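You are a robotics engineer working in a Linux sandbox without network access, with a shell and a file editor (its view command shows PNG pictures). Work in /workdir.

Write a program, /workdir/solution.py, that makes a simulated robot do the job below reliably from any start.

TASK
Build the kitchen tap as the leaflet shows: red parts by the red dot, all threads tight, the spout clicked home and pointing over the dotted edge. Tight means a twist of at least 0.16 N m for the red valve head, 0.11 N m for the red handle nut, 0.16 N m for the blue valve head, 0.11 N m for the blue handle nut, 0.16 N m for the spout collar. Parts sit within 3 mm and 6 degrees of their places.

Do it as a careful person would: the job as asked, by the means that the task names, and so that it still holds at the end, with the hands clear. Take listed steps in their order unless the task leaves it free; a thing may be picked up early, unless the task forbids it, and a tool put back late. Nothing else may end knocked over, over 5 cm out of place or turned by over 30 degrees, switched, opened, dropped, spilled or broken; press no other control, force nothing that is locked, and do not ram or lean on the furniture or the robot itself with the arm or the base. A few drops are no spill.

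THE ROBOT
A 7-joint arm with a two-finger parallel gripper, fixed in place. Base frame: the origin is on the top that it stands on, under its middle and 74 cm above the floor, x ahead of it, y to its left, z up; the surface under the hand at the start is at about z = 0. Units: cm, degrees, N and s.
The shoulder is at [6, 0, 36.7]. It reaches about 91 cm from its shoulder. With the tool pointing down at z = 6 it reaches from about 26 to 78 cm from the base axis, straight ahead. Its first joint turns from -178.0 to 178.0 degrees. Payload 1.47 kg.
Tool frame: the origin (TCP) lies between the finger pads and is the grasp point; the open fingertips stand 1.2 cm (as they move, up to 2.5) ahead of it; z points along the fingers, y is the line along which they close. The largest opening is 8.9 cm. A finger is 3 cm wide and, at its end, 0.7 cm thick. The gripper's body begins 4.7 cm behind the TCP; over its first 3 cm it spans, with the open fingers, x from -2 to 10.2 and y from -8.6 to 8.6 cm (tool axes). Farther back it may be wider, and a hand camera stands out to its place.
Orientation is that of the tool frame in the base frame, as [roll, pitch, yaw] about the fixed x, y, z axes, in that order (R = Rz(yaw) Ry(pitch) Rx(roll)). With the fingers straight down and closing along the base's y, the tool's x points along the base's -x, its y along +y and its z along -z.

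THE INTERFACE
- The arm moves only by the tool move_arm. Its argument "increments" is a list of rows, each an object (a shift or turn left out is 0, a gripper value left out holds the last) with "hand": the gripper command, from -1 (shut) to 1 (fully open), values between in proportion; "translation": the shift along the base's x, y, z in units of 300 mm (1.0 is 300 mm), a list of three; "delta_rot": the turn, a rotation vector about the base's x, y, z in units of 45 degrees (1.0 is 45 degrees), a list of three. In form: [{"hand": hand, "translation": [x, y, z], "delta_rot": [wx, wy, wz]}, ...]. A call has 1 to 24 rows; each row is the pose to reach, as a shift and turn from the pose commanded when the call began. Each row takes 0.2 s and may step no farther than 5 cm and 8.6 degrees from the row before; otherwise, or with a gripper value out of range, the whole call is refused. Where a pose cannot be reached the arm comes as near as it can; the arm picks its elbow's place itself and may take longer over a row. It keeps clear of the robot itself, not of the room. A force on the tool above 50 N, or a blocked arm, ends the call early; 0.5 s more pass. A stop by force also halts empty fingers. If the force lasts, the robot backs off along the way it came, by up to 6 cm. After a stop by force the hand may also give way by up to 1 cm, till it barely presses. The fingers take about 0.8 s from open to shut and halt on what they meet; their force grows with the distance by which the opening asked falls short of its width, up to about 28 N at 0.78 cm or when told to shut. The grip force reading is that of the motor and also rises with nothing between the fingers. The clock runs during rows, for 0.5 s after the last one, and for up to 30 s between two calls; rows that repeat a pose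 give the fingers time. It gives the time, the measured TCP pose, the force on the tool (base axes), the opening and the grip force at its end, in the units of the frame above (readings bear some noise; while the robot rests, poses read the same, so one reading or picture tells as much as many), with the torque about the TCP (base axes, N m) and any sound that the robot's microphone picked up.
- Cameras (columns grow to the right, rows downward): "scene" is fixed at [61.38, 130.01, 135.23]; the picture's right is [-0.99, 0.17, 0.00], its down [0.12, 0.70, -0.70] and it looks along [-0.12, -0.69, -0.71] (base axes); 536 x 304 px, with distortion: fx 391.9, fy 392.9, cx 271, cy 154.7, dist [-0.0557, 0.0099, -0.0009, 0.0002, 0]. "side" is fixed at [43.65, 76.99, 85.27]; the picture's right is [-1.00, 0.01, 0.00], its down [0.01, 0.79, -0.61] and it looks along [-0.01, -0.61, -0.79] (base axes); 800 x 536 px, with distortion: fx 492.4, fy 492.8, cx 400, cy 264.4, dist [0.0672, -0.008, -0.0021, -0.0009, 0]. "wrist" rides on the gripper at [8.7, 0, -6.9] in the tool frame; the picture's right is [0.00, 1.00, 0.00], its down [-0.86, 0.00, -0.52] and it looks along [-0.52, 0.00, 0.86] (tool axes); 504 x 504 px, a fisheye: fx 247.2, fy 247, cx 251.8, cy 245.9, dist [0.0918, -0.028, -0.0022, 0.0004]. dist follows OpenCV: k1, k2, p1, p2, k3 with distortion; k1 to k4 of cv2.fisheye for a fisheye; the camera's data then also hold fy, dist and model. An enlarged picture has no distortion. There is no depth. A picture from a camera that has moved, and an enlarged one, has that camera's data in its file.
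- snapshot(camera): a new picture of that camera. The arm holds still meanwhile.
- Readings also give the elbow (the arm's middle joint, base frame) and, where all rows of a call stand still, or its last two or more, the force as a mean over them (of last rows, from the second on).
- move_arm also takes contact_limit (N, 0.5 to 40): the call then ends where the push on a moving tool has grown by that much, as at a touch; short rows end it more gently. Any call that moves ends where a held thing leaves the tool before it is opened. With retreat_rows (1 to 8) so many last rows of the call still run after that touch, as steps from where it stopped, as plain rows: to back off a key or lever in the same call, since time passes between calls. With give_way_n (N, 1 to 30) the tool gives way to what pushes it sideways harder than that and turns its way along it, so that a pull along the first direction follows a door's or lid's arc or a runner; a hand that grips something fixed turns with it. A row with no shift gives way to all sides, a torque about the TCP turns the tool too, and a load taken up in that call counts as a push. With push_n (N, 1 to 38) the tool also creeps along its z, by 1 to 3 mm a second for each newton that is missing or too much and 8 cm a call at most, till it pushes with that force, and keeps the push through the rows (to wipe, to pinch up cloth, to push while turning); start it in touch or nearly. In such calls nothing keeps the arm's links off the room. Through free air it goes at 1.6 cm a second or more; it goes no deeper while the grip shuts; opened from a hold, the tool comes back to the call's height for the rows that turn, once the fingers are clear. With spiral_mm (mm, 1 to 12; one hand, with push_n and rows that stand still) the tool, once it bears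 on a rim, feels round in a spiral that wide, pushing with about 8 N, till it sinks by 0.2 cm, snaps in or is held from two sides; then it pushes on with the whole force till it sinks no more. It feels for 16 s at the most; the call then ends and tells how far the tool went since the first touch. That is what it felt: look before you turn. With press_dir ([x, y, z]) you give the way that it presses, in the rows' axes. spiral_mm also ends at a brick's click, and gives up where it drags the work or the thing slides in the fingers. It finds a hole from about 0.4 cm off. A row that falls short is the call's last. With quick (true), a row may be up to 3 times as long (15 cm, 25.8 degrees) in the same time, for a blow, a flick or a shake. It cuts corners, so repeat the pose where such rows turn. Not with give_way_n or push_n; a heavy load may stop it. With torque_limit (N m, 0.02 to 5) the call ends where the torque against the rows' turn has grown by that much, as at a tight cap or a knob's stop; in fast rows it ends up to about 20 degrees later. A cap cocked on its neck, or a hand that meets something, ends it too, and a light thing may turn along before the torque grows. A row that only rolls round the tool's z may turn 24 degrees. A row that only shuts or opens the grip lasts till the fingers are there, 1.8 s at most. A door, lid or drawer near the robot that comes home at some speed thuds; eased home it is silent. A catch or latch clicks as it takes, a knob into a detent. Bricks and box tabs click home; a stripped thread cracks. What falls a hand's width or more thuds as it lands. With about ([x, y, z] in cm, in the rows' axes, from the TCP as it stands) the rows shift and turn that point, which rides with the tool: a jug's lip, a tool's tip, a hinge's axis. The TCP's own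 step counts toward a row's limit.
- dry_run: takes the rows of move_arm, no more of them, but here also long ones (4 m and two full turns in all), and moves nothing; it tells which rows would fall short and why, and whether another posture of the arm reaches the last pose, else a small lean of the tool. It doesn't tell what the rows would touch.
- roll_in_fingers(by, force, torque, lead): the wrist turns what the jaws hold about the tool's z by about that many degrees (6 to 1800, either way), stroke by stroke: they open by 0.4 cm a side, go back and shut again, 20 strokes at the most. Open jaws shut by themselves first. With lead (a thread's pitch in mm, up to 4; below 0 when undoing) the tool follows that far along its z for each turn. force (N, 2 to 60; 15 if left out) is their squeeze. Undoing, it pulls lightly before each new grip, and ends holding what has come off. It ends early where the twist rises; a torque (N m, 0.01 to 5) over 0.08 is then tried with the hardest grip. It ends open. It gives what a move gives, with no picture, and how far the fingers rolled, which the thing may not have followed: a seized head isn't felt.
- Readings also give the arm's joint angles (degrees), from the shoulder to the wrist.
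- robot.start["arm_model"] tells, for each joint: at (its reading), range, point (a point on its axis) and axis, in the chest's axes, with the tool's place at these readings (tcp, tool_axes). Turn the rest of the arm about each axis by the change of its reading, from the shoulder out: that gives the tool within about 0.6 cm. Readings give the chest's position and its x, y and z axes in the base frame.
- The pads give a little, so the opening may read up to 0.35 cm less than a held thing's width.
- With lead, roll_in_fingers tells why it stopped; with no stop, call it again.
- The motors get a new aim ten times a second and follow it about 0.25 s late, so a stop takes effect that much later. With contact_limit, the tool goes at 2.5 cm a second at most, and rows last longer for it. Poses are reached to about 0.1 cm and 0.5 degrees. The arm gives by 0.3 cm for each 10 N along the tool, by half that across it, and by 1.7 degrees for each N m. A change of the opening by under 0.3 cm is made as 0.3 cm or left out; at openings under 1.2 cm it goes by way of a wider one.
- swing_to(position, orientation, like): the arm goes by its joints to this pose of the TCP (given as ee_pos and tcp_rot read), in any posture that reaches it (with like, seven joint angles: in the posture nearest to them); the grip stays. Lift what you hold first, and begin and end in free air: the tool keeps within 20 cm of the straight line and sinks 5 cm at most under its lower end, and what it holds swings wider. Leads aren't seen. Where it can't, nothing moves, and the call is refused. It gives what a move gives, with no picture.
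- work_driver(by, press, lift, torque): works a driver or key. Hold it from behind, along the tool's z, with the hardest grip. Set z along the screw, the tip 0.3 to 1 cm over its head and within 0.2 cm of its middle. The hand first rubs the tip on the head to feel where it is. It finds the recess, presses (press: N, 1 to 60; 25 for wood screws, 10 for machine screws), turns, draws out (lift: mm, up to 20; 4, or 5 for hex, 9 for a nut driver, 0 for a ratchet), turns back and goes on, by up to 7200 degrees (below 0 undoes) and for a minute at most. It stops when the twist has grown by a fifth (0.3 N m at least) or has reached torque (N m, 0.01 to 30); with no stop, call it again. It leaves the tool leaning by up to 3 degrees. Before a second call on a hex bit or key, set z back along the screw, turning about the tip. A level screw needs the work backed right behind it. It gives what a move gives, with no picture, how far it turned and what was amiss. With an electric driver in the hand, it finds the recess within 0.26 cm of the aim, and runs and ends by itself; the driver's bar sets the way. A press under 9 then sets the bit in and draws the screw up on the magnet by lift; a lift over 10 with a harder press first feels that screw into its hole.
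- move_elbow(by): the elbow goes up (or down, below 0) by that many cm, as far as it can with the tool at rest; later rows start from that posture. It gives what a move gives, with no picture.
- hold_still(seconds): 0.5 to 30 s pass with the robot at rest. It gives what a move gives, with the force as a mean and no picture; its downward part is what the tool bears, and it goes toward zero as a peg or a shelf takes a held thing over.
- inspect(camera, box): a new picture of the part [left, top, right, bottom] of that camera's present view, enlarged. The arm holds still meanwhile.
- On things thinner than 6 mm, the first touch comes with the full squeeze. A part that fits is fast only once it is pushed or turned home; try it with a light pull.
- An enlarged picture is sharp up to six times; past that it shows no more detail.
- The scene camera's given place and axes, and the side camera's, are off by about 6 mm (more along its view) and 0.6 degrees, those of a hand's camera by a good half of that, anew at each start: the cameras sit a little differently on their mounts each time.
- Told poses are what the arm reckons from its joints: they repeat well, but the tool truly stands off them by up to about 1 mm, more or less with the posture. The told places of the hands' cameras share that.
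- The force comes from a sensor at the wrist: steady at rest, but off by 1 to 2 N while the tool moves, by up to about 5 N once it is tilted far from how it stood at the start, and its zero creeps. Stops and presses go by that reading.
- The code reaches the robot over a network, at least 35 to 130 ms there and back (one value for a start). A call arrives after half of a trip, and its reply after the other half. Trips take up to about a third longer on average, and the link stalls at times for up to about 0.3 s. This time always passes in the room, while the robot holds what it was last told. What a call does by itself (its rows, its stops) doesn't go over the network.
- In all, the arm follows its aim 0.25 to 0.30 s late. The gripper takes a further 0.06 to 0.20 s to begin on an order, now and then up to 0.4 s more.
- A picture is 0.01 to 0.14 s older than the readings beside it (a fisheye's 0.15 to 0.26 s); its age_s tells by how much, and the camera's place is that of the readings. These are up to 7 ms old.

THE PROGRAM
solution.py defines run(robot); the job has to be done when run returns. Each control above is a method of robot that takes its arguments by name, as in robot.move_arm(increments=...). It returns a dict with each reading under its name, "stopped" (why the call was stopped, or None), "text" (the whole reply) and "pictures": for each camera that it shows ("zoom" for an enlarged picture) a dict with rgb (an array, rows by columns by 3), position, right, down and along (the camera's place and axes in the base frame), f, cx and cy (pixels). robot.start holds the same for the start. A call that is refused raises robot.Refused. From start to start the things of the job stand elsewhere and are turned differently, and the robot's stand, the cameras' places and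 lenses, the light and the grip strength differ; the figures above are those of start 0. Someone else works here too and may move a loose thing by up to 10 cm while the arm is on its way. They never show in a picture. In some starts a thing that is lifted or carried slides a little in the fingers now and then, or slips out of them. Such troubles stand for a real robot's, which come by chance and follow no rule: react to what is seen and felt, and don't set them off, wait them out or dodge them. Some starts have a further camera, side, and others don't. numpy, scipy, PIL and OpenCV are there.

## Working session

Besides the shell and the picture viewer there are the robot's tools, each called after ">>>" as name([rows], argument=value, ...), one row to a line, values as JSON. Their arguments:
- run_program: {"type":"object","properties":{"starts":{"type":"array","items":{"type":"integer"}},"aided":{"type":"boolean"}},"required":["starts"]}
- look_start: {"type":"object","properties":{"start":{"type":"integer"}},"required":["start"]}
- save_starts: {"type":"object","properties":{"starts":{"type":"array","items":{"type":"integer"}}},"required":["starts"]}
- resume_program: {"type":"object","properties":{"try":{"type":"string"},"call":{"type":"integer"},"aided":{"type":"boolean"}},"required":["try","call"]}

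Start 0 reads:
clock: 0.0
ee_pos: [26.95, -25.04, 34.65]
tcp_rot: [-179.9, 0.0, -179.8]
force: [0.0, 0.0, 0.0]
torque: [0.0, 0.0, 0.0]
opening: 8.87
grasp_force: 0.0
joint angles: [-56.1, -29.2, 5.2, 140.9, 2.6, 68.2, 127.3]
elbow: [0.99, 8.29, 64.79]
chest position: [0.0, -0.0, 36.69]
chest axes: [[1.0, 0.0004, 0.0], [-0.0004, 1.0, 0.0], [0.0, 0.0, 1.0]]
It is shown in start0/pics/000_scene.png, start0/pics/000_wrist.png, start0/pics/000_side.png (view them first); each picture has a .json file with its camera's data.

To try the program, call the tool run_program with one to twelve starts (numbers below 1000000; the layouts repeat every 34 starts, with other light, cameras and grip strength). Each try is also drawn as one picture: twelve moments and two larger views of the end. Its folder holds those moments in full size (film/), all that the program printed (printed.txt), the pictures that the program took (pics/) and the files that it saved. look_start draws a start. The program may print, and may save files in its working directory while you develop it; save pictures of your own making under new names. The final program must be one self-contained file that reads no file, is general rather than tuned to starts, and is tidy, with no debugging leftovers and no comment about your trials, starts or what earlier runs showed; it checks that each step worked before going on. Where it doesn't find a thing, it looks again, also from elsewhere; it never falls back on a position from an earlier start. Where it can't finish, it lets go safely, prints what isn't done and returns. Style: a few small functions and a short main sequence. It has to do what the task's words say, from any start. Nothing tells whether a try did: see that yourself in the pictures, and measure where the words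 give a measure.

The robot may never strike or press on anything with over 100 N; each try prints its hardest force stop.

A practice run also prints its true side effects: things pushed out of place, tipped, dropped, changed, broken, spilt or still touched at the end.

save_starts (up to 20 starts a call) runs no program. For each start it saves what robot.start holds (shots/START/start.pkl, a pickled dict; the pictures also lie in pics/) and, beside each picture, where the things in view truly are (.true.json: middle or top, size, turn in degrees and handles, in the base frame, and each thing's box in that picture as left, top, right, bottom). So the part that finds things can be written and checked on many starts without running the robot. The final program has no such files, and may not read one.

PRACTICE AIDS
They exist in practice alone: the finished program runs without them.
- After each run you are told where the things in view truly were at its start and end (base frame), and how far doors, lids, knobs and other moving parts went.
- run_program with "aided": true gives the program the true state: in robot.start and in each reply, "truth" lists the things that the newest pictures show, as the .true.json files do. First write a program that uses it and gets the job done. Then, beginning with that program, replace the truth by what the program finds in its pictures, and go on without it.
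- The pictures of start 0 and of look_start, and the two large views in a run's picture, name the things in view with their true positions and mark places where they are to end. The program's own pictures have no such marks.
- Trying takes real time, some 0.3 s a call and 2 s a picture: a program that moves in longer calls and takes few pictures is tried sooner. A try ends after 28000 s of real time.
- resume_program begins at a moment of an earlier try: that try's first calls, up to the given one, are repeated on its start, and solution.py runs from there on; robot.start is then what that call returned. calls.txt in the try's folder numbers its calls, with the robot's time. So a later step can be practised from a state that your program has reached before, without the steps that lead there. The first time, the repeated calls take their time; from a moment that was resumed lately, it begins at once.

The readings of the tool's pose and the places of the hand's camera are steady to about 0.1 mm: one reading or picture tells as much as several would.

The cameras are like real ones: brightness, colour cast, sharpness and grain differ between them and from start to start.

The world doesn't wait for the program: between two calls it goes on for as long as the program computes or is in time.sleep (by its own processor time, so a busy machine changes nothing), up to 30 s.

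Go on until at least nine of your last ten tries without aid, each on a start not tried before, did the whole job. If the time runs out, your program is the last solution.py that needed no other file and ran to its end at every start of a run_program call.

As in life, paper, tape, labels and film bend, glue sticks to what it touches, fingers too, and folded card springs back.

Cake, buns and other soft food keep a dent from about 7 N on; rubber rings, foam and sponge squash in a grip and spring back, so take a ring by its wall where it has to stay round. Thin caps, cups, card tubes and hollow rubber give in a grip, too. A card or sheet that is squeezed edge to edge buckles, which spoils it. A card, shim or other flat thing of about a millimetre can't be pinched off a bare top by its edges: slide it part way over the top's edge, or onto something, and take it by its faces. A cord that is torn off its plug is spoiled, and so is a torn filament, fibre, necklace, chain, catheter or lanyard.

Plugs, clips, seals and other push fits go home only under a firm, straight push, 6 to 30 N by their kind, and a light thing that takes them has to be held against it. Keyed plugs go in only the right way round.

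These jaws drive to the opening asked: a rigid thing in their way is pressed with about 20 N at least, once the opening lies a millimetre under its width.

```bash
cd /workdir && ls -laR . | head -50 && cat start0/pics/*.json && nproc && free -g && python3 -c "import cv2, numpy, scipy; print(cv2.__version__, numpy.__version__, scipy.__version__)"; pip list 2>/dev/null
```

```text
.:
total 16
drwxr-xr-x  4 agent agent 4096 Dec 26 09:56 .
drwxr-xr-x 22 root  root  4096 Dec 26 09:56 ..
drwxr-xr-x  2 agent agent 4096 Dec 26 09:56 pics
drwxr-xr-x  3 agent agent 4096 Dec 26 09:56 start0

./pics:
total 8
drwxr-xr-x 2 agent agent 4096 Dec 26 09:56 .
drwxr-xr-x 4 agent agent 4096 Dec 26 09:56 ..

./start0:
total 12
drwxr-xr-x 3 agent agent 4096 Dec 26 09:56 .
drwxr-xr-x 4 agent agent 4096 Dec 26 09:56 ..
drwxr-xr-x 2 agent agent 4096 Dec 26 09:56 pics

./start0/pics:
total 1292
drwxr-xr-x 2 agent agent   4096 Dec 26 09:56 .
drwxr-xr-x 3 agent agent   4096 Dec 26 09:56 ..
-rw-r--r-- 1 agent agent    276 Jan  1  1970 000_scene.json
-rw-r--r-- 1 agent agent 243173 Jan  1  1970 000_scene.png
-rw-r--r-- 1 agent agent    271 Jan  1  1970 000_side.json
-rw-r--r-- 1 agent agent 663637 Jan  1  1970 000_side.png
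-rw-r--r-- 1 agent agent    265 Jan  1  1970 000_wrist.json
-rw-r--r-- 1 agent agent 386853 Jan  1  1970 000_wrist.png
{"position": [61.38, 130.01, 135.23], "right": [-0.9854, 0.1702, 0.0], "down": [0.1212, 0.7017, -0.7021], "along": [-0.1195, -0.6919, -0.7121], "f": 391.9, "cx": 271.0, "cy": 154.7, "fy": 392.9, "dist": [-0.0557, 0.0099, -0.0009, 0.0002, 0], "model": "radial", "age_s": 0.026}{"position": [43.65, 76.99, 85.27], "right": [-1.0, 0.0085, 0.0], "down": [0.0067, 0.7887, -0.6148], "along": [-0.0052, -0.6148, -0.7887], "f": 492.4, "cx": 400.0, "cy": 264.4, "fy": 492.8, "dist": [0.0672, -0.008, -0.0021, -0.0009, 0], "model": "radial", "age_s": 0.019}{"position": [18.26, -25.03, 41.59], "right": [-0.0022, 1.0, -0.0013], "down": [0.8567, 0.0026, 0.5158], "along": [0.5158, 0.0, -0.8567], "f": 247.2, "cx": 251.8, "cy": 245.9, "fy": 247.0, "dist": [0.0918, -0.028, -0.0022, 0.0004], "model": "fisheye", "age_s": 0.2}2
               total        used        free      shared  buff/cache   available
Mem:               3           0           3           0           0           3
Swap:              0           0           0
4.12.0 2.3.5 1.16.1
```

View /workdir/start0/pics/000_scene.png

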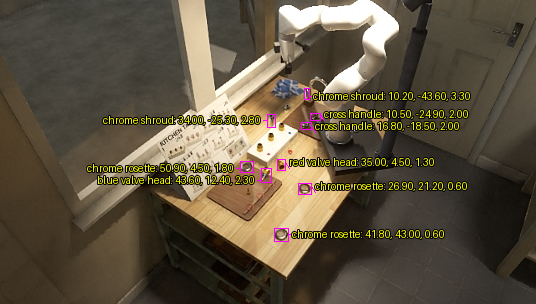

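View /workdir/start0/pics/000_wrist.png

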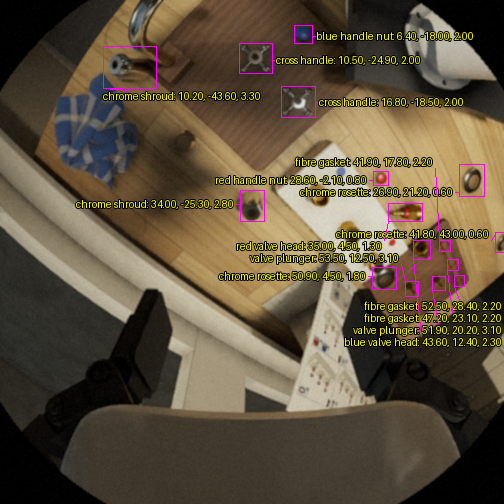

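View /workdir/start0/pics/000_side.png

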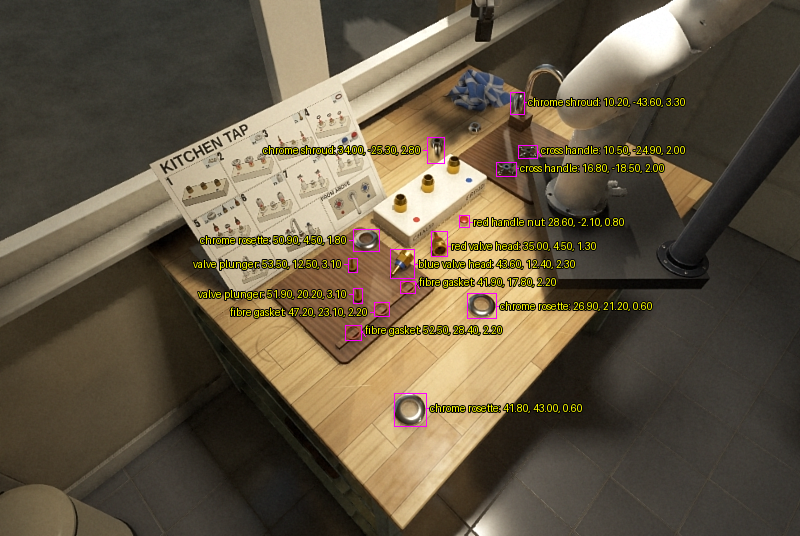

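>>> save_starts(starts=[0,1,2,3,4,5,6,7,8,9,10,11,12,13,14,15,16,17,18,19])

```text
shots/0: start.pkl, pics/000_scene.true.json, pics/000_wrist.true.json, pics/000_side.true.json
shots/1: start.pkl, pics/000_scene.true.json, pics/000_wrist.true.json, pics/000_side.true.json
shots/2: start.pkl, pics/000_scene.true.json, pics/000_wrist.true.json, pics/000_side.true.json
shots/3: start.pkl, pics/000_scene.true.json, pics/000_wrist.true.json, pics/000_side.true.json
shots/4: start.pkl, pics/000_scene.true.json, pics/000_wrist.true.json, pics/000_side.true.json
shots/5: start.pkl, pics/000_scene.true.json, pics/000_wrist.true.json, pics/000_side.true.json
shots/6: start.pkl, pics/000_scene.true.json, pics/000_wrist.true.json, pics/000_side.true.json
shots/7: start.pkl, pics/000_scene.true.json, pics/000_wrist.true.json, pics/000_side.true.json
shots/8: start.pkl, pics/000_scene.true.json, pics/000_wrist.true.json, pics/000_side.true.json
shots/9: start.pkl, pics/000_scene.true.json, pics/000_wrist.true.json, pics/000_side.true.json
shots/10: start.pkl, pics/000_scene.true.json, pics/000_wrist.true.json, pics/000_side.true.json
shots/11: start.pkl, pics/000_scene.true.json, pics/000_wrist.true.json, pics/000_side.true.json
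shots/12: start.pkl, pics/000_scene.true.json, pics/000_wrist.true.json, pics/000_side.true.json
shots/13: start.pkl, pics/000_scene.true.json, pics/000_wrist.true.json, pics/000_side.true.json
shots/14: start.pkl, pics/000_scene.true.json, pics/000_wrist.true.json, pics/000_side.true.json
shots/15: start.pkl, pics/000_scene.true.json, pics/000_wrist.true.json, pics/000_side.true.json
shots/16: start.pkl, pics/000_scene.true.json, pics/000_wrist.true.json, pics/000_side.true.json
shots/17: start.pkl, pics/000_scene.true.json, pics/000_wrist.true.json, pics/000_side.true.json
shots/18: start.pkl, pics/000_scene.true.json, pics/000_wrist.true.json, pics/000_side.true.json
shots/19: start.pkl, pics/000_scene.true.json, pics/000_wrist.true.json, pics/000_side.true.json
```

```bash
cd /workdir && ls shots/0 shots/0/pics; cat shots/0/pics/000_side.true.json; echo; python3 -c "
import pickle
d=pickle.load(open('shots/0/start.pkl','rb'))
for k,v in d.items():
    if k!='pictures': print(k, repr(v)[:1800])
    else:
        for c,p in v.items(): print(c,{a:(b.shape if a=='rgb' else b) for a,b in p.items()})
"
```

```text
shots/0:
pics
start.pkl

shots/0/pics:
000_scene.json
000_scene.png
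000_scene.true.json
000_side.json
000_side.png
000_side.true.json
000_wrist.json
000_wrist.png
000_wrist.true.json
{"time_s": 0.0, "things": [{"name": "chrome rosette", "centre": [41.8, 43.0, 0.6], "size": [5.6, 5.6, 1.1], "yaw": 83.0, "tilt": 0, "foot_top_z": [0.0, 1.1], "box": [394, 393, 426, 426]}, {"name": "fibre gasket", "centre": [52.5, 28.4, 2.2], "size": [3.0, 3.0, 0.3], "yaw": -135.0, "tilt": 0, "foot_top_z": [2.0, 2.3], "box": [345, 325, 361, 340]}, {"name": "chrome rosette", "centre": [26.9, 21.2, 0.6], "size": [5.6, 5.6, 1.1], "yaw": 96.0, "tilt": 0, "foot_top_z": [0.0, 1.1], "box": [467, 293, 496, 318]}, {"name": "fibre gasket", "centre": [47.2, 23.1, 2.2], "size": [3.0, 3.0, 0.3], "yaw": -135.0, "tilt": 0, "foot_top_z": [2.0, 2.3], "box": [374, 302, 389, 316]}, {"name": "chrome rosette", "centre": [50.9, 4.5, 1.8], "size": [5.6, 5.6, 1.1], "yaw": 82.0, "tilt": 0, "foot_top_z": [1.2, 2.3], "box": [353, 229, 379, 251]}, {"name": "fibre gasket", "centre": [41.9, 17.8, 2.2], "size": [3.0, 3.0, 0.3], "yaw": -135.0, "tilt": 0, "foot_top_z": [2.0, 2.3], "box": [400, 281, 415, 293]}, {"name": "valve plunger", "centre": [53.5, 12.5, 3.1], "size": [1.7, 1.7, 3.8], "yaw": -144.0, "tilt": 0, "foot_top_z": [1.2, 5.0], "box": [348, 258, 357, 272]}, {"name": "chrome shroud", "centre": [34.0, -25.3, 2.8], "size": [4.3, 4.3, 5.5], "yaw": -157.0, "tilt": 0, "foot_top_z": [0.0, 5.5], "box": [427, 137, 444, 163]}, {"name": "cross handle", "centre": [16.8, -18.5, 2.0], "size": [5.8, 5.8, 1.6], "yaw": -135.0, "tilt": 0, "foot_top_z": [1.2, 2.8], "box": [496, 162, 516, 176]}, {"name": "valve plunger", "centre": [51.9, 20.2, 3.1], "size": [1.7, 1.7, 3.8], "yaw": -166.0, "tilt": 0, "foot_top_z": [1.2, 5.0], "box": [353, 288, 362, 303]}, {"name": "chrome shroud", "centre": [10.2, -43.6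, 3.3], "size": [4.3, 4.3, 5.5], "yaw": 42.0, "tilt": 21, "foot_top_z": [-0.3, 7.0], "box": [510, 92, 524, 114]}, {"name": "cross handle", "centre": [10.5, -24.9, 2.0], "size": [5.8, 5.8, 1.6], "yaw": -135.0, "tilt": 0, "foot_top_z": [1.2, 2.8], "box": [518, 145, 537, 158]}, {"name": "red valve head", "centre": [35.0, 4.5, 1.3], "size": [3.2, 3.2, 6.6], "yaw": -82.0, "tilt": 98, "foot_top_z": [-0.8, 3.3], "box": [431, 231, 447, 256]}, {"name": "red handle nut", "centre": [28.6, -2.1, 0.8], "size": [2.3, 2.2, 1.6], "yaw": -2.0, "tilt": 0, "foot_top_z": [0.0, 1.6], "box": [459, 215, 469, 227]}, {"name": "blue valve head", "centre": [43.6, 12.4, 2.3], "size": [3.2, 3.2, 6.6], "yaw": 52.0, "tilt": 106, "foot_top_z": [-0.1, 4.8], "box": [390, 249, 414, 278]}, {"name": "blue handle nut", "centre": [6.4, -18.0, 2.0], "size": [2.3, 2.2, 1.6], "yaw": -135.0, "tilt": 0, "foot_top_z": [1.2, 2.8]}]}
stopped None
text 'clock: 0.0\nee_pos: [26.95, -25.04, 34.65]\ntcp_rot: [-179.9, 0.0, -179.8]\nforce: [0.0, 0.0, 0.0]\ntorque: [0.0, 0.0, 0.0]\nopening: 8.87\ngrasp_force: 0.0\njoint angles: [-56.1, -29.2, 5.2, 140.9, 2.6, 68.2, 127.3]\nelbow: [0.99, 8.29, 64.79]\nchest position: [0.0, -0.0, 36.69]\nchest axes: [[1.0, 0.0004, 0.0], [-0.0004, 1.0, 0.0], [0.0, 0.0, 1.0]]'
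clock 0.0
ee_pos [26.95, -25.04, 34.65]
tcp_rot [-179.9, 0.0, -179.8]
force [0.0, 0.0, 0.0]
torque [0.0, 0.0, 0.0]
opening 8.87
grasp_force 0.0
joint angles [-56.1, -29.2, 5.2, 140.9, 2.6, 68.2, 127.3]
elbow [0.99, 8.29, 64.79]
chest position [0.0, -0.0, 36.69]
chest axes [[1.0, 0.0004, 0.0], [-0.0004, 1.0, 0.0], [0.0, 0.0, 1.0]]
scene {'position': array([ 61.38, 130.01, 135.23]), 'right': array([-0.9854,  0.1702,  0.    ]), 'down': array([ 0.1212,  0.7017, -0.7021]), 'along': array([-0.1195, -0.6919, -0.7121]), 'f': 391.9, 'cx': 271.0, 'cy': 154.7, 'fy': 392.9, 'dist': array([-0.0557,  0.0099, -0.0009,  0.0002,  0.    ]), 'model': 'radial', 'age_s': 0.026, 'rgb': (304, 536, 3)}
wrist {'position': array([ 18.26, -25.03,  41.59]), 'right': array([-0.0022,  1.    , -0.0013]), 'down': array([0.8567, 0.0026, 0.5158]), 'along': array([ 0.5158,  0.    , -0.8567]), 'f': 247.2, 'cx': 251.8, 'cy': 245.9, 'fy': 247.0, 'dist': array([ 0.0918, -0.028 , -0.0022,  0.0004]), 'model': 'fisheye', 'age_s': 0.2, 'rgb': (504, 504, 3)}
side {'position': array([43.65, 76.99, 85.27]), 'right': array([-1.    ,  0.0085,  0.    ]), 'down': array([ 0.0067,  0.7887, -0.6148]), 'along': array([-0.0052, -0.6148, -0.7887]), 'f': 492.4, 'cx': 400.0, 'cy': 264.4, 'fy': 492.8, 'dist': array([ 0.0672, -0.008 , -0.0021, -0.0009,  0.    ]), 'model': 'radial', 'age_s': 0.019, 'rgb': (536, 800, 3)}
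arm_model {'at': [-56.11, -29.21, 5.16, 140.86, 2.65, 68.23, 127.29], 'range': [[-175.0, 175.0], [-116.0, 118.0], [-175.0, 175.0], [-3.0, 181.0], [-175.0, 175.0], [-95.0, 178.0], [-175.0, 175.0]], 'point': [[6.0, 0.0, 0.0], [6.0, 0.0, 0.0], [-1.97, 11.87, 25.58], [0.96, 8.34, 28.13], [22.32, -18.99, 22.64], [22.32, -18.99, 22.64], [26.93, -25.03, 12.95]], 'axis': [[0.0, 0.0, 1.0], [0.8301, 0.5576, 0.0], [-0.2721, 0.4051, 0.8728], [0.7829, 0.6205, -0.0439], [0.5642, -0.738, -0.3702], [0.7942, 0.6076, -0.001], [-0.0004, -0.0012, -1.0]], 'slides': [False, False, False, False, False, False, False], 'tcp': [26.93, -25.05, -2.03], 'tool_axes': [[-1.0, -0.0023, 0.0004], [-0.0023, 1.0, -0.0011], [-0.0004, -0.0012, -1.0]]}
```

>>> save_starts(starts=[20,21,22,23,24,25,26,27,28,29,30,31,32,33])

```text
shots/20: start.pkl, pics/000_scene.true.json, pics/000_wrist.true.json, pics/000_side.true.json
shots/21: start.pkl, pics/000_scene.true.json, pics/000_wrist.true.json, pics/000_side.true.json
shots/22: start.pkl, pics/000_scene.true.json, pics/000_wrist.true.json, pics/000_side.true.json
shots/23: start.pkl, pics/000_scene.true.json, pics/000_wrist.true.json, pics/000_side.true.json
shots/24: start.pkl, pics/000_scene.true.json, pics/000_wrist.true.json, pics/000_side.true.json
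shots/25: start.pkl, pics/000_scene.true.json, pics/000_wrist.true.json, pics/000_side.true.json
shots/26: start.pkl, pics/000_scene.true.json, pics/000_wrist.true.json, pics/000_side.true.json
shots/27: start.pkl, pics/000_scene.true.json, pics/000_wrist.true.json, pics/000_side.true.json
shots/28: start.pkl, pics/000_scene.true.json, pics/000_wrist.true.json, pics/000_side.true.json
shots/29: start.pkl, pics/000_scene.true.json, pics/000_wrist.true.json, pics/000_side.true.json
shots/30: start.pkl, pics/000_scene.true.json, pics/000_wrist.true.json, pics/000_side.true.json
shots/31: start.pkl, pics/000_scene.true.json, pics/000_wrist.true.json, pics/000_side.true.json
shots/32: start.pkl, pics/000_scene.true.json, pics/000_wrist.true.json, pics/000_side.true.json
shots/33: start.pkl, pics/000_scene.true.json, pics/000_wrist.true.json, pics/000_side.true.json
```

```bash
cd /workdir && cat > solution.py <<'E'
def run(robot):
    for box in ([140,70,400,300],[150,140,280,240],[230,100,360,200],[180,190,310,290],[270,140,400,240],[330,130,520,260],[320,210,500,360],[440,50,600,200]):
        r=robot.inspect(camera='side',box=box)
        print(r['text'], {k:(v if k!='rgb' else v.shape) for k,v in r['pictures']['zoom'].items()})
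    r=robot.inspect(camera='wrist',box=[80,0,250,170])
    print(r['text'], {k:(v if k!='rgb' else v.shape) for k,v in r['pictures']['zoom'].items()})
E
```

```text
(no output)
```

>>> run_program(starts=[0])

```text
start 0: the program ran to its end; ended at 1 s after 9 calls; force stops 0; side effects: none; picture: runs/003_start0/film.png
truly, at the start (base frame, cm): chrome rosette middle [41.8, 43.0, 0.6], turned 83.0 degrees; fibre gasket middle [52.5, 28.4, 2.2], turned -135.0 degrees; chrome rosette middle [26.9, 21.2, 0.6], turned 96.0 degrees; fibre gasket middle [47.2, 23.1, 2.2], turned -135.0 degrees; chrome rosette middle [50.9, 4.5, 1.8], turned 82.0 degrees; fibre gasket middle [41.9, 17.8, 2.2], turned -135.0 degrees; valve plunger middle [53.5, 12.5, 3.1], turned -144.0 degrees; chrome shroud middle [34.0, -25.3, 2.8], turned -157.0 degrees; cross handle middle [16.8, -18.5, 2.0], turned -135.0 degrees; valve plunger middle [51.9, 20.2, 3.1], turned -166.0 degrees; chrome shroud middle [10.2, -43.6, 3.3], turned 42.0 degrees; cross handle middle [10.5, -24.9, 2.0], turned -135.0 degrees; red valve head middle [35.0, 4.5, 1.3], turned -82.0 degrees; red handle nut middle [28.6, -2.1, 0.8], turned -2.0 degrees; blue valve head middle [43.6, 12.4, 2.3], turned 52.0 degrees; blue handle nut middle [6.4, -18.0, 2.0], turned -135.0 degrees
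truly, at the end (base frame, cm): chrome rosette middle [41.8, 43.0, 0.6], turned 83.0 degrees; fibre gasket middle [52.5, 28.4, 2.2], turned -135.0 degrees; chrome rosette middle [26.9, 21.2, 0.6], turned 96.0 degrees; fibre gasket middle [47.2, 23.1, 2.2], turned -135.0 degrees; chrome rosette middle [50.9, 4.5, 1.8], turned 82.0 degrees; fibre gasket middle [41.9, 17.8, 2.2], turned -135.0 degrees; valve plunger middle [53.5, 12.5, 3.1], turned -144.0 degrees; chrome shroud middle [34.0, -25.3, 2.8], turned -157.0 degrees; cross handle middle [16.8, -18.5, 2.0], turned -135.0 degrees; valve plunger middle [51.9, 20.2, 3.1], turned -166.0 degrees; chrome shroud middle [10.2, -43.6, 3.3], turned 42.0 degrees; cross handle middle [10.5, -24.9, 2.0], turned -135.0 degrees; red valve head middle [35.0, 4.5, 1.3], turned -82.0 degrees; red handle nut middle [28.6, -2.1, 0.8], turned -2.0 degrees; blue valve head middle [43.6, 12.4, 2.3], turned 52.0 degrees; blue handle nut middle [6.4, -18.0, 2.0], turned -135.0 degrees
, -0.7887]), 'f': 1163.8, 'cx': 701.3, 'cy': 453.4, 'age_s': 0.043, 'rgb': (538, 800, 3)}
5.42 times; it has an f, cx and cy of its own {'position': array([43.65, 76.99, 85.27]), 'right': array([-1.    ,  0.0085,  0.    ]), 'down': array([ 0.0067,  0.7887, -0.6148]), 'along': array([-0.0052, -0.6148, -0.7887]), 'f': 2666.9, 'cx': 1386.6, 'cy': 665.9, 'age_s': 0.042, 'rgb': (538, 800, 3)}
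5.43 times; it has an f, cx and cy of its own {'position': array([43.65, 76.99, 85.27]), 'right': array([-1.    ,  0.0085,  0.    ]), 'down': array([ 0.0067,  0.7887, -0.6148]), 'along': array([-0.0052, -0.6148, -0.7887]), 'f': 2673.3, 'cx': 964.1, 'cy': 882.9, 'age_s': 0.042, 'rgb': (538, 800, 3)}
5.40 times; it has an f, cx and cy of its own {'position': array([43.65, 76.99, 85.27]), 'right': array([-1.    ,  0.0085,  0.    ]), 'down': array([ 0.0067,  0.7887, -0.6148]), 'along': array([-0.0052, -0.6148, -0.7887]), 'f': 2660.4, 'cx': 1228.0, 'cy': 399.4, 'age_s': 0.042, 'rgb': (538, 800, 3)}
5.41 times; it has an f, cx and cy of its own {'position': array([43.65, 76.99, 85.27]), 'right': array([-1.    ,  0.0085,  0.    ]), 'down': array([ 0.0067,  0.7887, -0.6148]), 'along': array([-0.0052, -0.6148, -0.7887]), 'f': 2662.6, 'cx': 749.3, 'cy': 668.3, 'age_s': 0.032, 'rgb': (538, 800, 3)}
4.17 times; it has an f, cx and cy of its own {'position': array([43.65, 76.99, 85.27]), 'right': array([-1.    ,  0.0085,  0.    ]), 'down': array([ 0.0067,  0.7887, -0.6148]), 'along': array([-0.0052, -0.6148, -0.7887]), 'f': 2051.0, 'cx': 296.3, 'cy': 555.5, 'age_s': 0.032, 'rgb': (538, 800, 3)}
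3.59 times; it has an f, cx and cy of its own {'position': array([43.65, 76.99, 85.27]), 'right': array([-1.    ,  0.0085,  0.    ]), 'down': array([ 0.0067,  0.7887, -0.6148]), 'along': array([-0.0052, -0.6148, -0.7887]), 'f': 1768.9, 'cx': 363.9, 'cy': 194.7, 'age_s': 0.021, 'rgb': (538, 800, 3)}
3.64 times; it has an f, cx and cy of its own {'position': array([43.65, 76.99, 85.27]), 'right': array([-1.    ,  0.0085,  0.    ]), 'down': array([ 0.0067,  0.7887, -0.6148]), 'along': array([-0.0052, -0.6148, -0.7887]), 'f': 1793.8, 'cx': -32.3, 'cy': 768.6, 'age_s': 0.044, 'rgb': (538, 800, 3)}
0.95 times; it has an f, cx and cy of its own {'position': array([ 18.25, -25.04,  41.59]), 'right': array([-0.0019,  1.    , -0.0014]), 'down': array([0.8567, 0.0023, 0.5158]), 'along': array([ 5.158e-01, -2.000e-04, -8.567e-01]), 'f': 235.8, 'cx': 505.5, 'cy': 505.5, 'age_s': 0.191, 'rgb': (504, 504, 3)}
```

```bash
cd /workdir && ls -R runs/003_start0; cat runs/003_start0/calls.txt; cat > mont.py <<'E'
import sys, cv2, numpy as np
def mont(files, out, cols=2, w=None):
    ims=[cv2.imread(f) if isinstance(f,str) else f for f in files]
    if w: ims=[cv2.resize(i,(w,int(i.shape[0]*w/i.shape[1])),interpolation=cv2.INTER_AREA if w<i.shape[1] else cv2.INTER_CUBIC) for i in ims]
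    H=max(i.shape[0] for i in ims);W=max(i.shape[1] for i in ims)
    rows=(len(ims)+cols-1)//cols
    M=np.zeros((rows*H,cols*W,3),np.uint8)
    for k,i in enumerate(ims): M[k//cols*H:k//cols*H+i.shape[0],k%cols*W:k%cols*W+i.shape[1]]=i
    cv2.imwrite(out,M)
if __name__=='__main__':
    mont(sys.argv[4:],sys.argv[1],int(sys.argv[2]),int(sys.argv[3]) or None)
E
python3 mont.py /tmp/m.png 2 0 $(ls runs/003_start0/pics/*zoom*.png | sed -n 2,5p)
```

```text
runs/003_start0:
calls.txt
film
film.png
pics
printed.txt
solution.py

runs/003_start0/film:
00_0s.png
01_0s.png
02_0s.png
03_0s.png
04_0s.png
05_0s.png
06_1s.png
07_1s.png
08_1s.png
09_1s.png
10_1s.png
11_1s.png

runs/003_start0/pics:
000_scene.json
000_scene.png
000_side.json
000_side.png
000_wrist.json
000_wrist.png
001_zoom.json
001_zoom.png
002_zoom.json
002_zoom.png
003_zoom.json
003_zoom.png
004_zoom.json
004_zoom.png
005_zoom.json
005_zoom.png
006_zoom.json
006_zoom.png
007_zoom.json
007_zoom.png
008_zoom.json
008_zoom.png
009_zoom.json
009_zoom.png
1 0.1 s inspect
2 0.2 s inspect
3 0.3 s inspect
4 0.4 s inspect
5 0.5 s inspect
6 0.6 s inspect
7 0.7 s inspect
8 0.8 s inspect
9 0.9 s inspect
```

View /tmp/m.png

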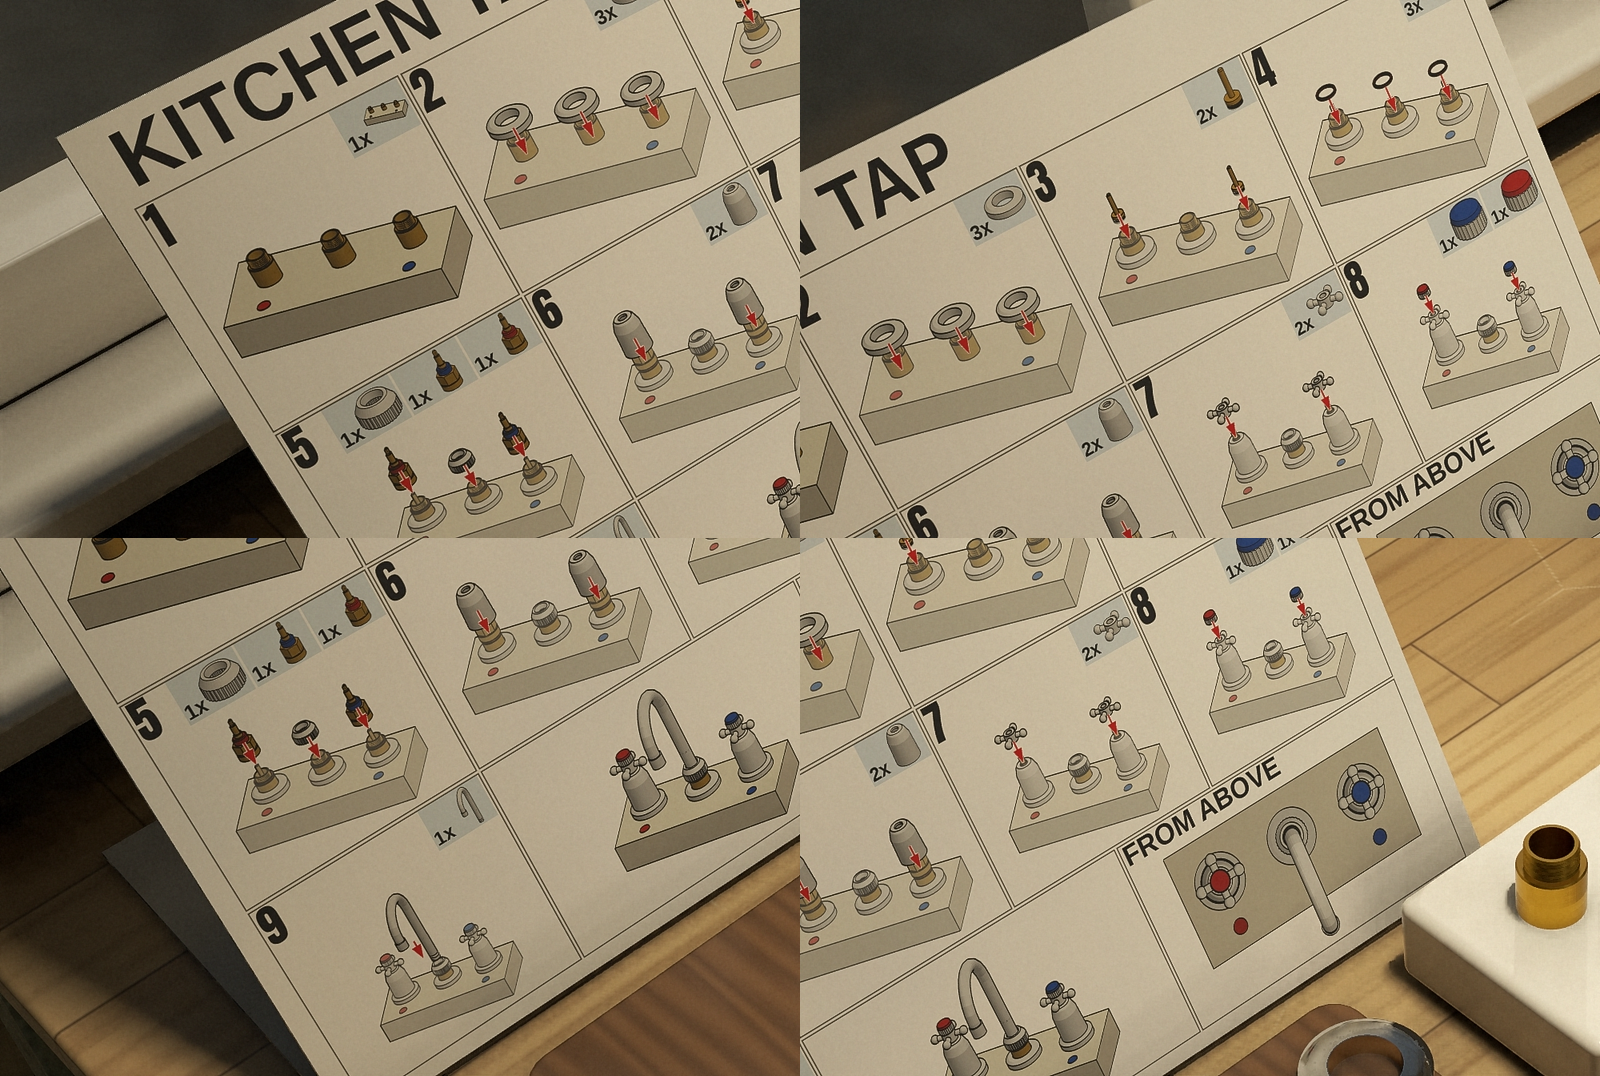

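```bash
cd /workdir && python3 mont.py /tmp/m.png 2 0 $(ls runs/003_start0/pics/*zoom*.png | sed -n 6,9p)
```

```text
(no output)
```

View /tmp/m.png

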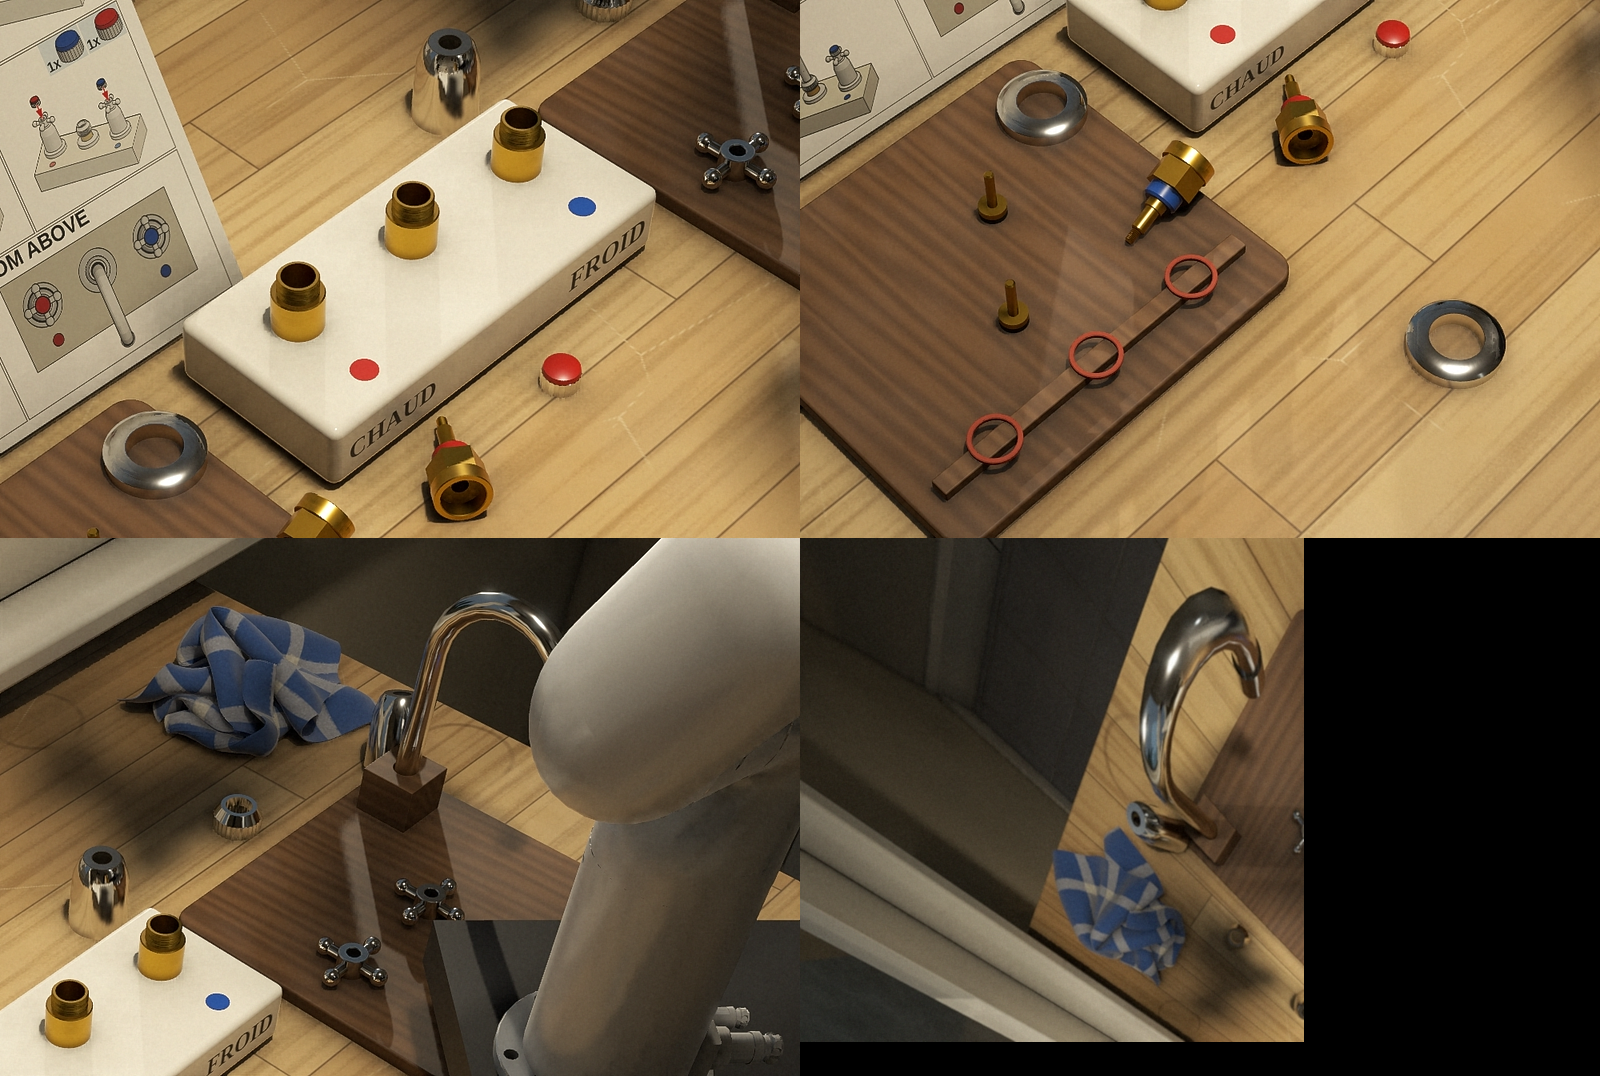

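```bash
cd /workdir && cat > /tmp/a.py <<'E'
import json,pickle,glob
for s in range(34):
    T={}
    for c in ('scene','wrist','side'):
        try: d=json.load(open(f'shots/{s}/pics/000_{c}.true.json'))
        except Exception as e: continue
        for t in d['things']: T[(t['name'],tuple(t['centre']))]=t
    st=pickle.load(open(f'shots/{s}/start.pkl','rb'))
    print(s,list(st['pictures']),st['ee_pos'],st['tcp_rot'],len(T), '; '.join(f"{k[0][:14]}:{t['tilt']}" for k,t in sorted(T.items()) if t['tilt']>2), '| other:',[k[0] for k in T if k[0] not in ('chrome rosette','fibre gasket','valve plunger','chrome shroud','cross handle','red valve head','blue valve head','red handle nut','blue handle nut')])
E
python3 /tmp/a.py; python3 mont.py /tmp/m.png 3 640 shots/{1,2,3,4,5,6,7,8,9}/pics/000_side.png
```

```text
0 ['scene', 'wrist', 'side'] [26.95, -25.04, 34.65] [-179.9, 0.0, -179.8] 16 blue valve hea:106; chrome shroud:21; red valve head:98 | other: []
1 ['scene', 'wrist', 'side'] [34.76, 30.66, 31.96] [180.0, 0.0, -180.0] 16 red valve head:107 | other: []
2 ['scene', 'wrist', 'side'] [9.86, 35.94, 29.8] [-180.0, 0.0, -180.0] 16 blue valve hea:106; chrome rosette:17; chrome shroud:19; red valve head:100 | other: []
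3 ['scene', 'wrist', 'side'] [45.85, 27.36, 31.06] [-180.0, 0.0, -179.9] 16 blue valve hea:106; red valve head:98 | other: []
4 ['scene', 'wrist', 'side'] [25.32, 44.86, 32.12] [180.0, 0.0, -179.9] 16 chrome rosette:16; red handle nut:180; red valve head:106 | other: []
5 ['scene', 'wrist', 'side'] [47.51, -20.51, 26.16] [179.9, 0.3, 180.0] 16 blue valve hea:107; red valve head:106 | other: []
6 ['scene', 'wrist', 'side'] [18.87, 40.18, 28.56] [180.0, 0.0, 180.0] 16 blue valve hea:106; red valve head:98 | other: []
7 ['scene', 'wrist', 'side'] [45.88, -16.07, 34.73] [180.0, 0.0, 180.0] 16 red handle nut:40; red valve head:98 | other: []
8 ['scene', 'wrist', 'side'] [46.15, -2.64, 28.37] [-180.0, 0.0, 179.9] 16 red valve head:106 | other: []
9 ['scene', 'wrist', 'side'] [46.11, 26.86, 29.12] [-180.0, 0.0, 180.0] 16 red valve head:106 | other: []
10 ['scene', 'wrist', 'side'] [18.37, 41.82, 28.95] [180.0, 0.0, -180.0] 16 blue valve hea:106; chrome shroud:18; red valve head:106 | other: []
11 ['scene', 'wrist', 'side'] [40.67, -16.37, 33.95] [179.9, 0.0, -180.0] 16 chrome shroud:92; red valve head:98 | other: []
12 ['scene', 'wrist', 'side'] [41.25, 21.26, 36.31] [180.0, 0.0, -180.0] 16 red valve head:98 | other: []
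13 ['scene', 'wrist', 'side'] [31.25, 24.43, 26.16] [-180.0, 0.1, -179.8] 16 blue valve hea:106; chrome rosette:13; red valve head:98 | other: []
14 ['scene', 'wrist', 'side'] [45.89, 27.33, 28.92] [180.0, 0.0, -179.9] 16 blue valve hea:106; red handle nut:37; red valve head:98 | other: []
15 ['scene', 'wrist', 'side'] [13.85, 44.93, 29.15] [-180.0, 0.0, 179.9] 16 blue valve hea:106; red valve head:106 | other: []
16 ['scene', 'wrist', 'side'] [47.84, -23.7, 28.7] [180.0, 0.0, 180.0] 16 chrome shroud:92; red valve head:98 | other: []
17 ['scene', 'wrist', 'side'] [29.06, 25.67, 29.34] [-180.0, -0.1, 179.9] 16 blue valve hea:106; red valve head:89 | other: []
18 ['scene', 'wrist', 'side'] [-6.24, 46.41, 35.36] [180.0, 0.0, -180.0] 16 blue valve hea:106; red valve head:98 | other: []
19 ['scene', 'wrist', 'side'] [44.7, 12.16, 32.13] [179.9, 0.0, 179.8] 16 blue valve hea:106; red valve head:98 | other: []
20 ['scene', 'wrist', 'side'] [36.31, -25.63, 26.85] [-179.9, 0.0, -179.9] 16 chrome shroud:92; red valve head:106 | other: []
21 ['scene', 'wrist', 'side'] [29.58, 26.08, 31.88] [-180.0, 0.1, -180.0] 16 red valve head:98 | other: []
22 ['scene', 'wrist', 'side'] [30.99, 30.25, 31.09] [180.0, -0.1, 179.9] 16 blue valve hea:107; red valve head:98 | other: []
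23 ['scene', 'wrist', 'side'] [25.46, -25.19, 32.36] [180.0, 0.0, 179.9] 16 chrome rosette:18; chrome rosette:13; red valve head:98 | other: []
24 ['scene', 'wrist', 'side'] [42.43, -25.1, 33.02] [-180.0, 0.0, -180.0] 16 blue valve hea:106; red valve head:98 | other: []
25 ['scene', 'wrist', 'side'] [46.18, 2.91, 27.18] [-180.0, 0.0, 180.0] 16 blue valve hea:106; chrome rosette:23; red handle nut:180; red valve head:92 | other: []
26 ['scene', 'wrist', 'side'] [26.05, 31.76, 31.59] [-180.0, 0.1, -179.9] 16 chrome shroud:20; red valve head:98 | other: []
27 ['scene', 'wrist', 'side'] [45.0, 10.89, 32.4] [180.0, 0.0, -180.0] 16 blue valve hea:106; chrome shroud:92; red valve head:98 | other: []
28 ['scene', 'wrist', 'side'] [46.27, 1.66, 27.2] [180.0, 0.1, -180.0] 16 chrome shroud:19; red valve head:98 | other: []
29 ['scene', 'wrist', 'side'] [46.26, -13.74, 26.99] [-180.0, 0.0, 180.0] 16 blue valve hea:106; chrome shroud:92; red valve head:98 | other: []
30 ['scene', 'wrist', 'side'] [29.54, 44.3, 27.26] [-180.0, 0.0, -180.0] 16 red valve head:98 | other: []
31 ['scene', 'wrist', 'side'] [47.67, 6.05, 35.48] [-179.9, -0.1, -180.0] 16 blue valve hea:106; chrome shroud:19; red valve head:106 | other: []
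32 ['scene', 'wrist', 'side'] [45.38, -9.5, 27.84] [179.9, 0.2, 179.9] 16 blue valve hea:106; red valve head:109 | other: []
33 ['scene', 'wrist', 'side'] [41.99, 14.87, 33.67] [179.9, -0.2, 179.8] 16 chrome shroud:18; red handle nut:37; red valve head:98 | other: []
```

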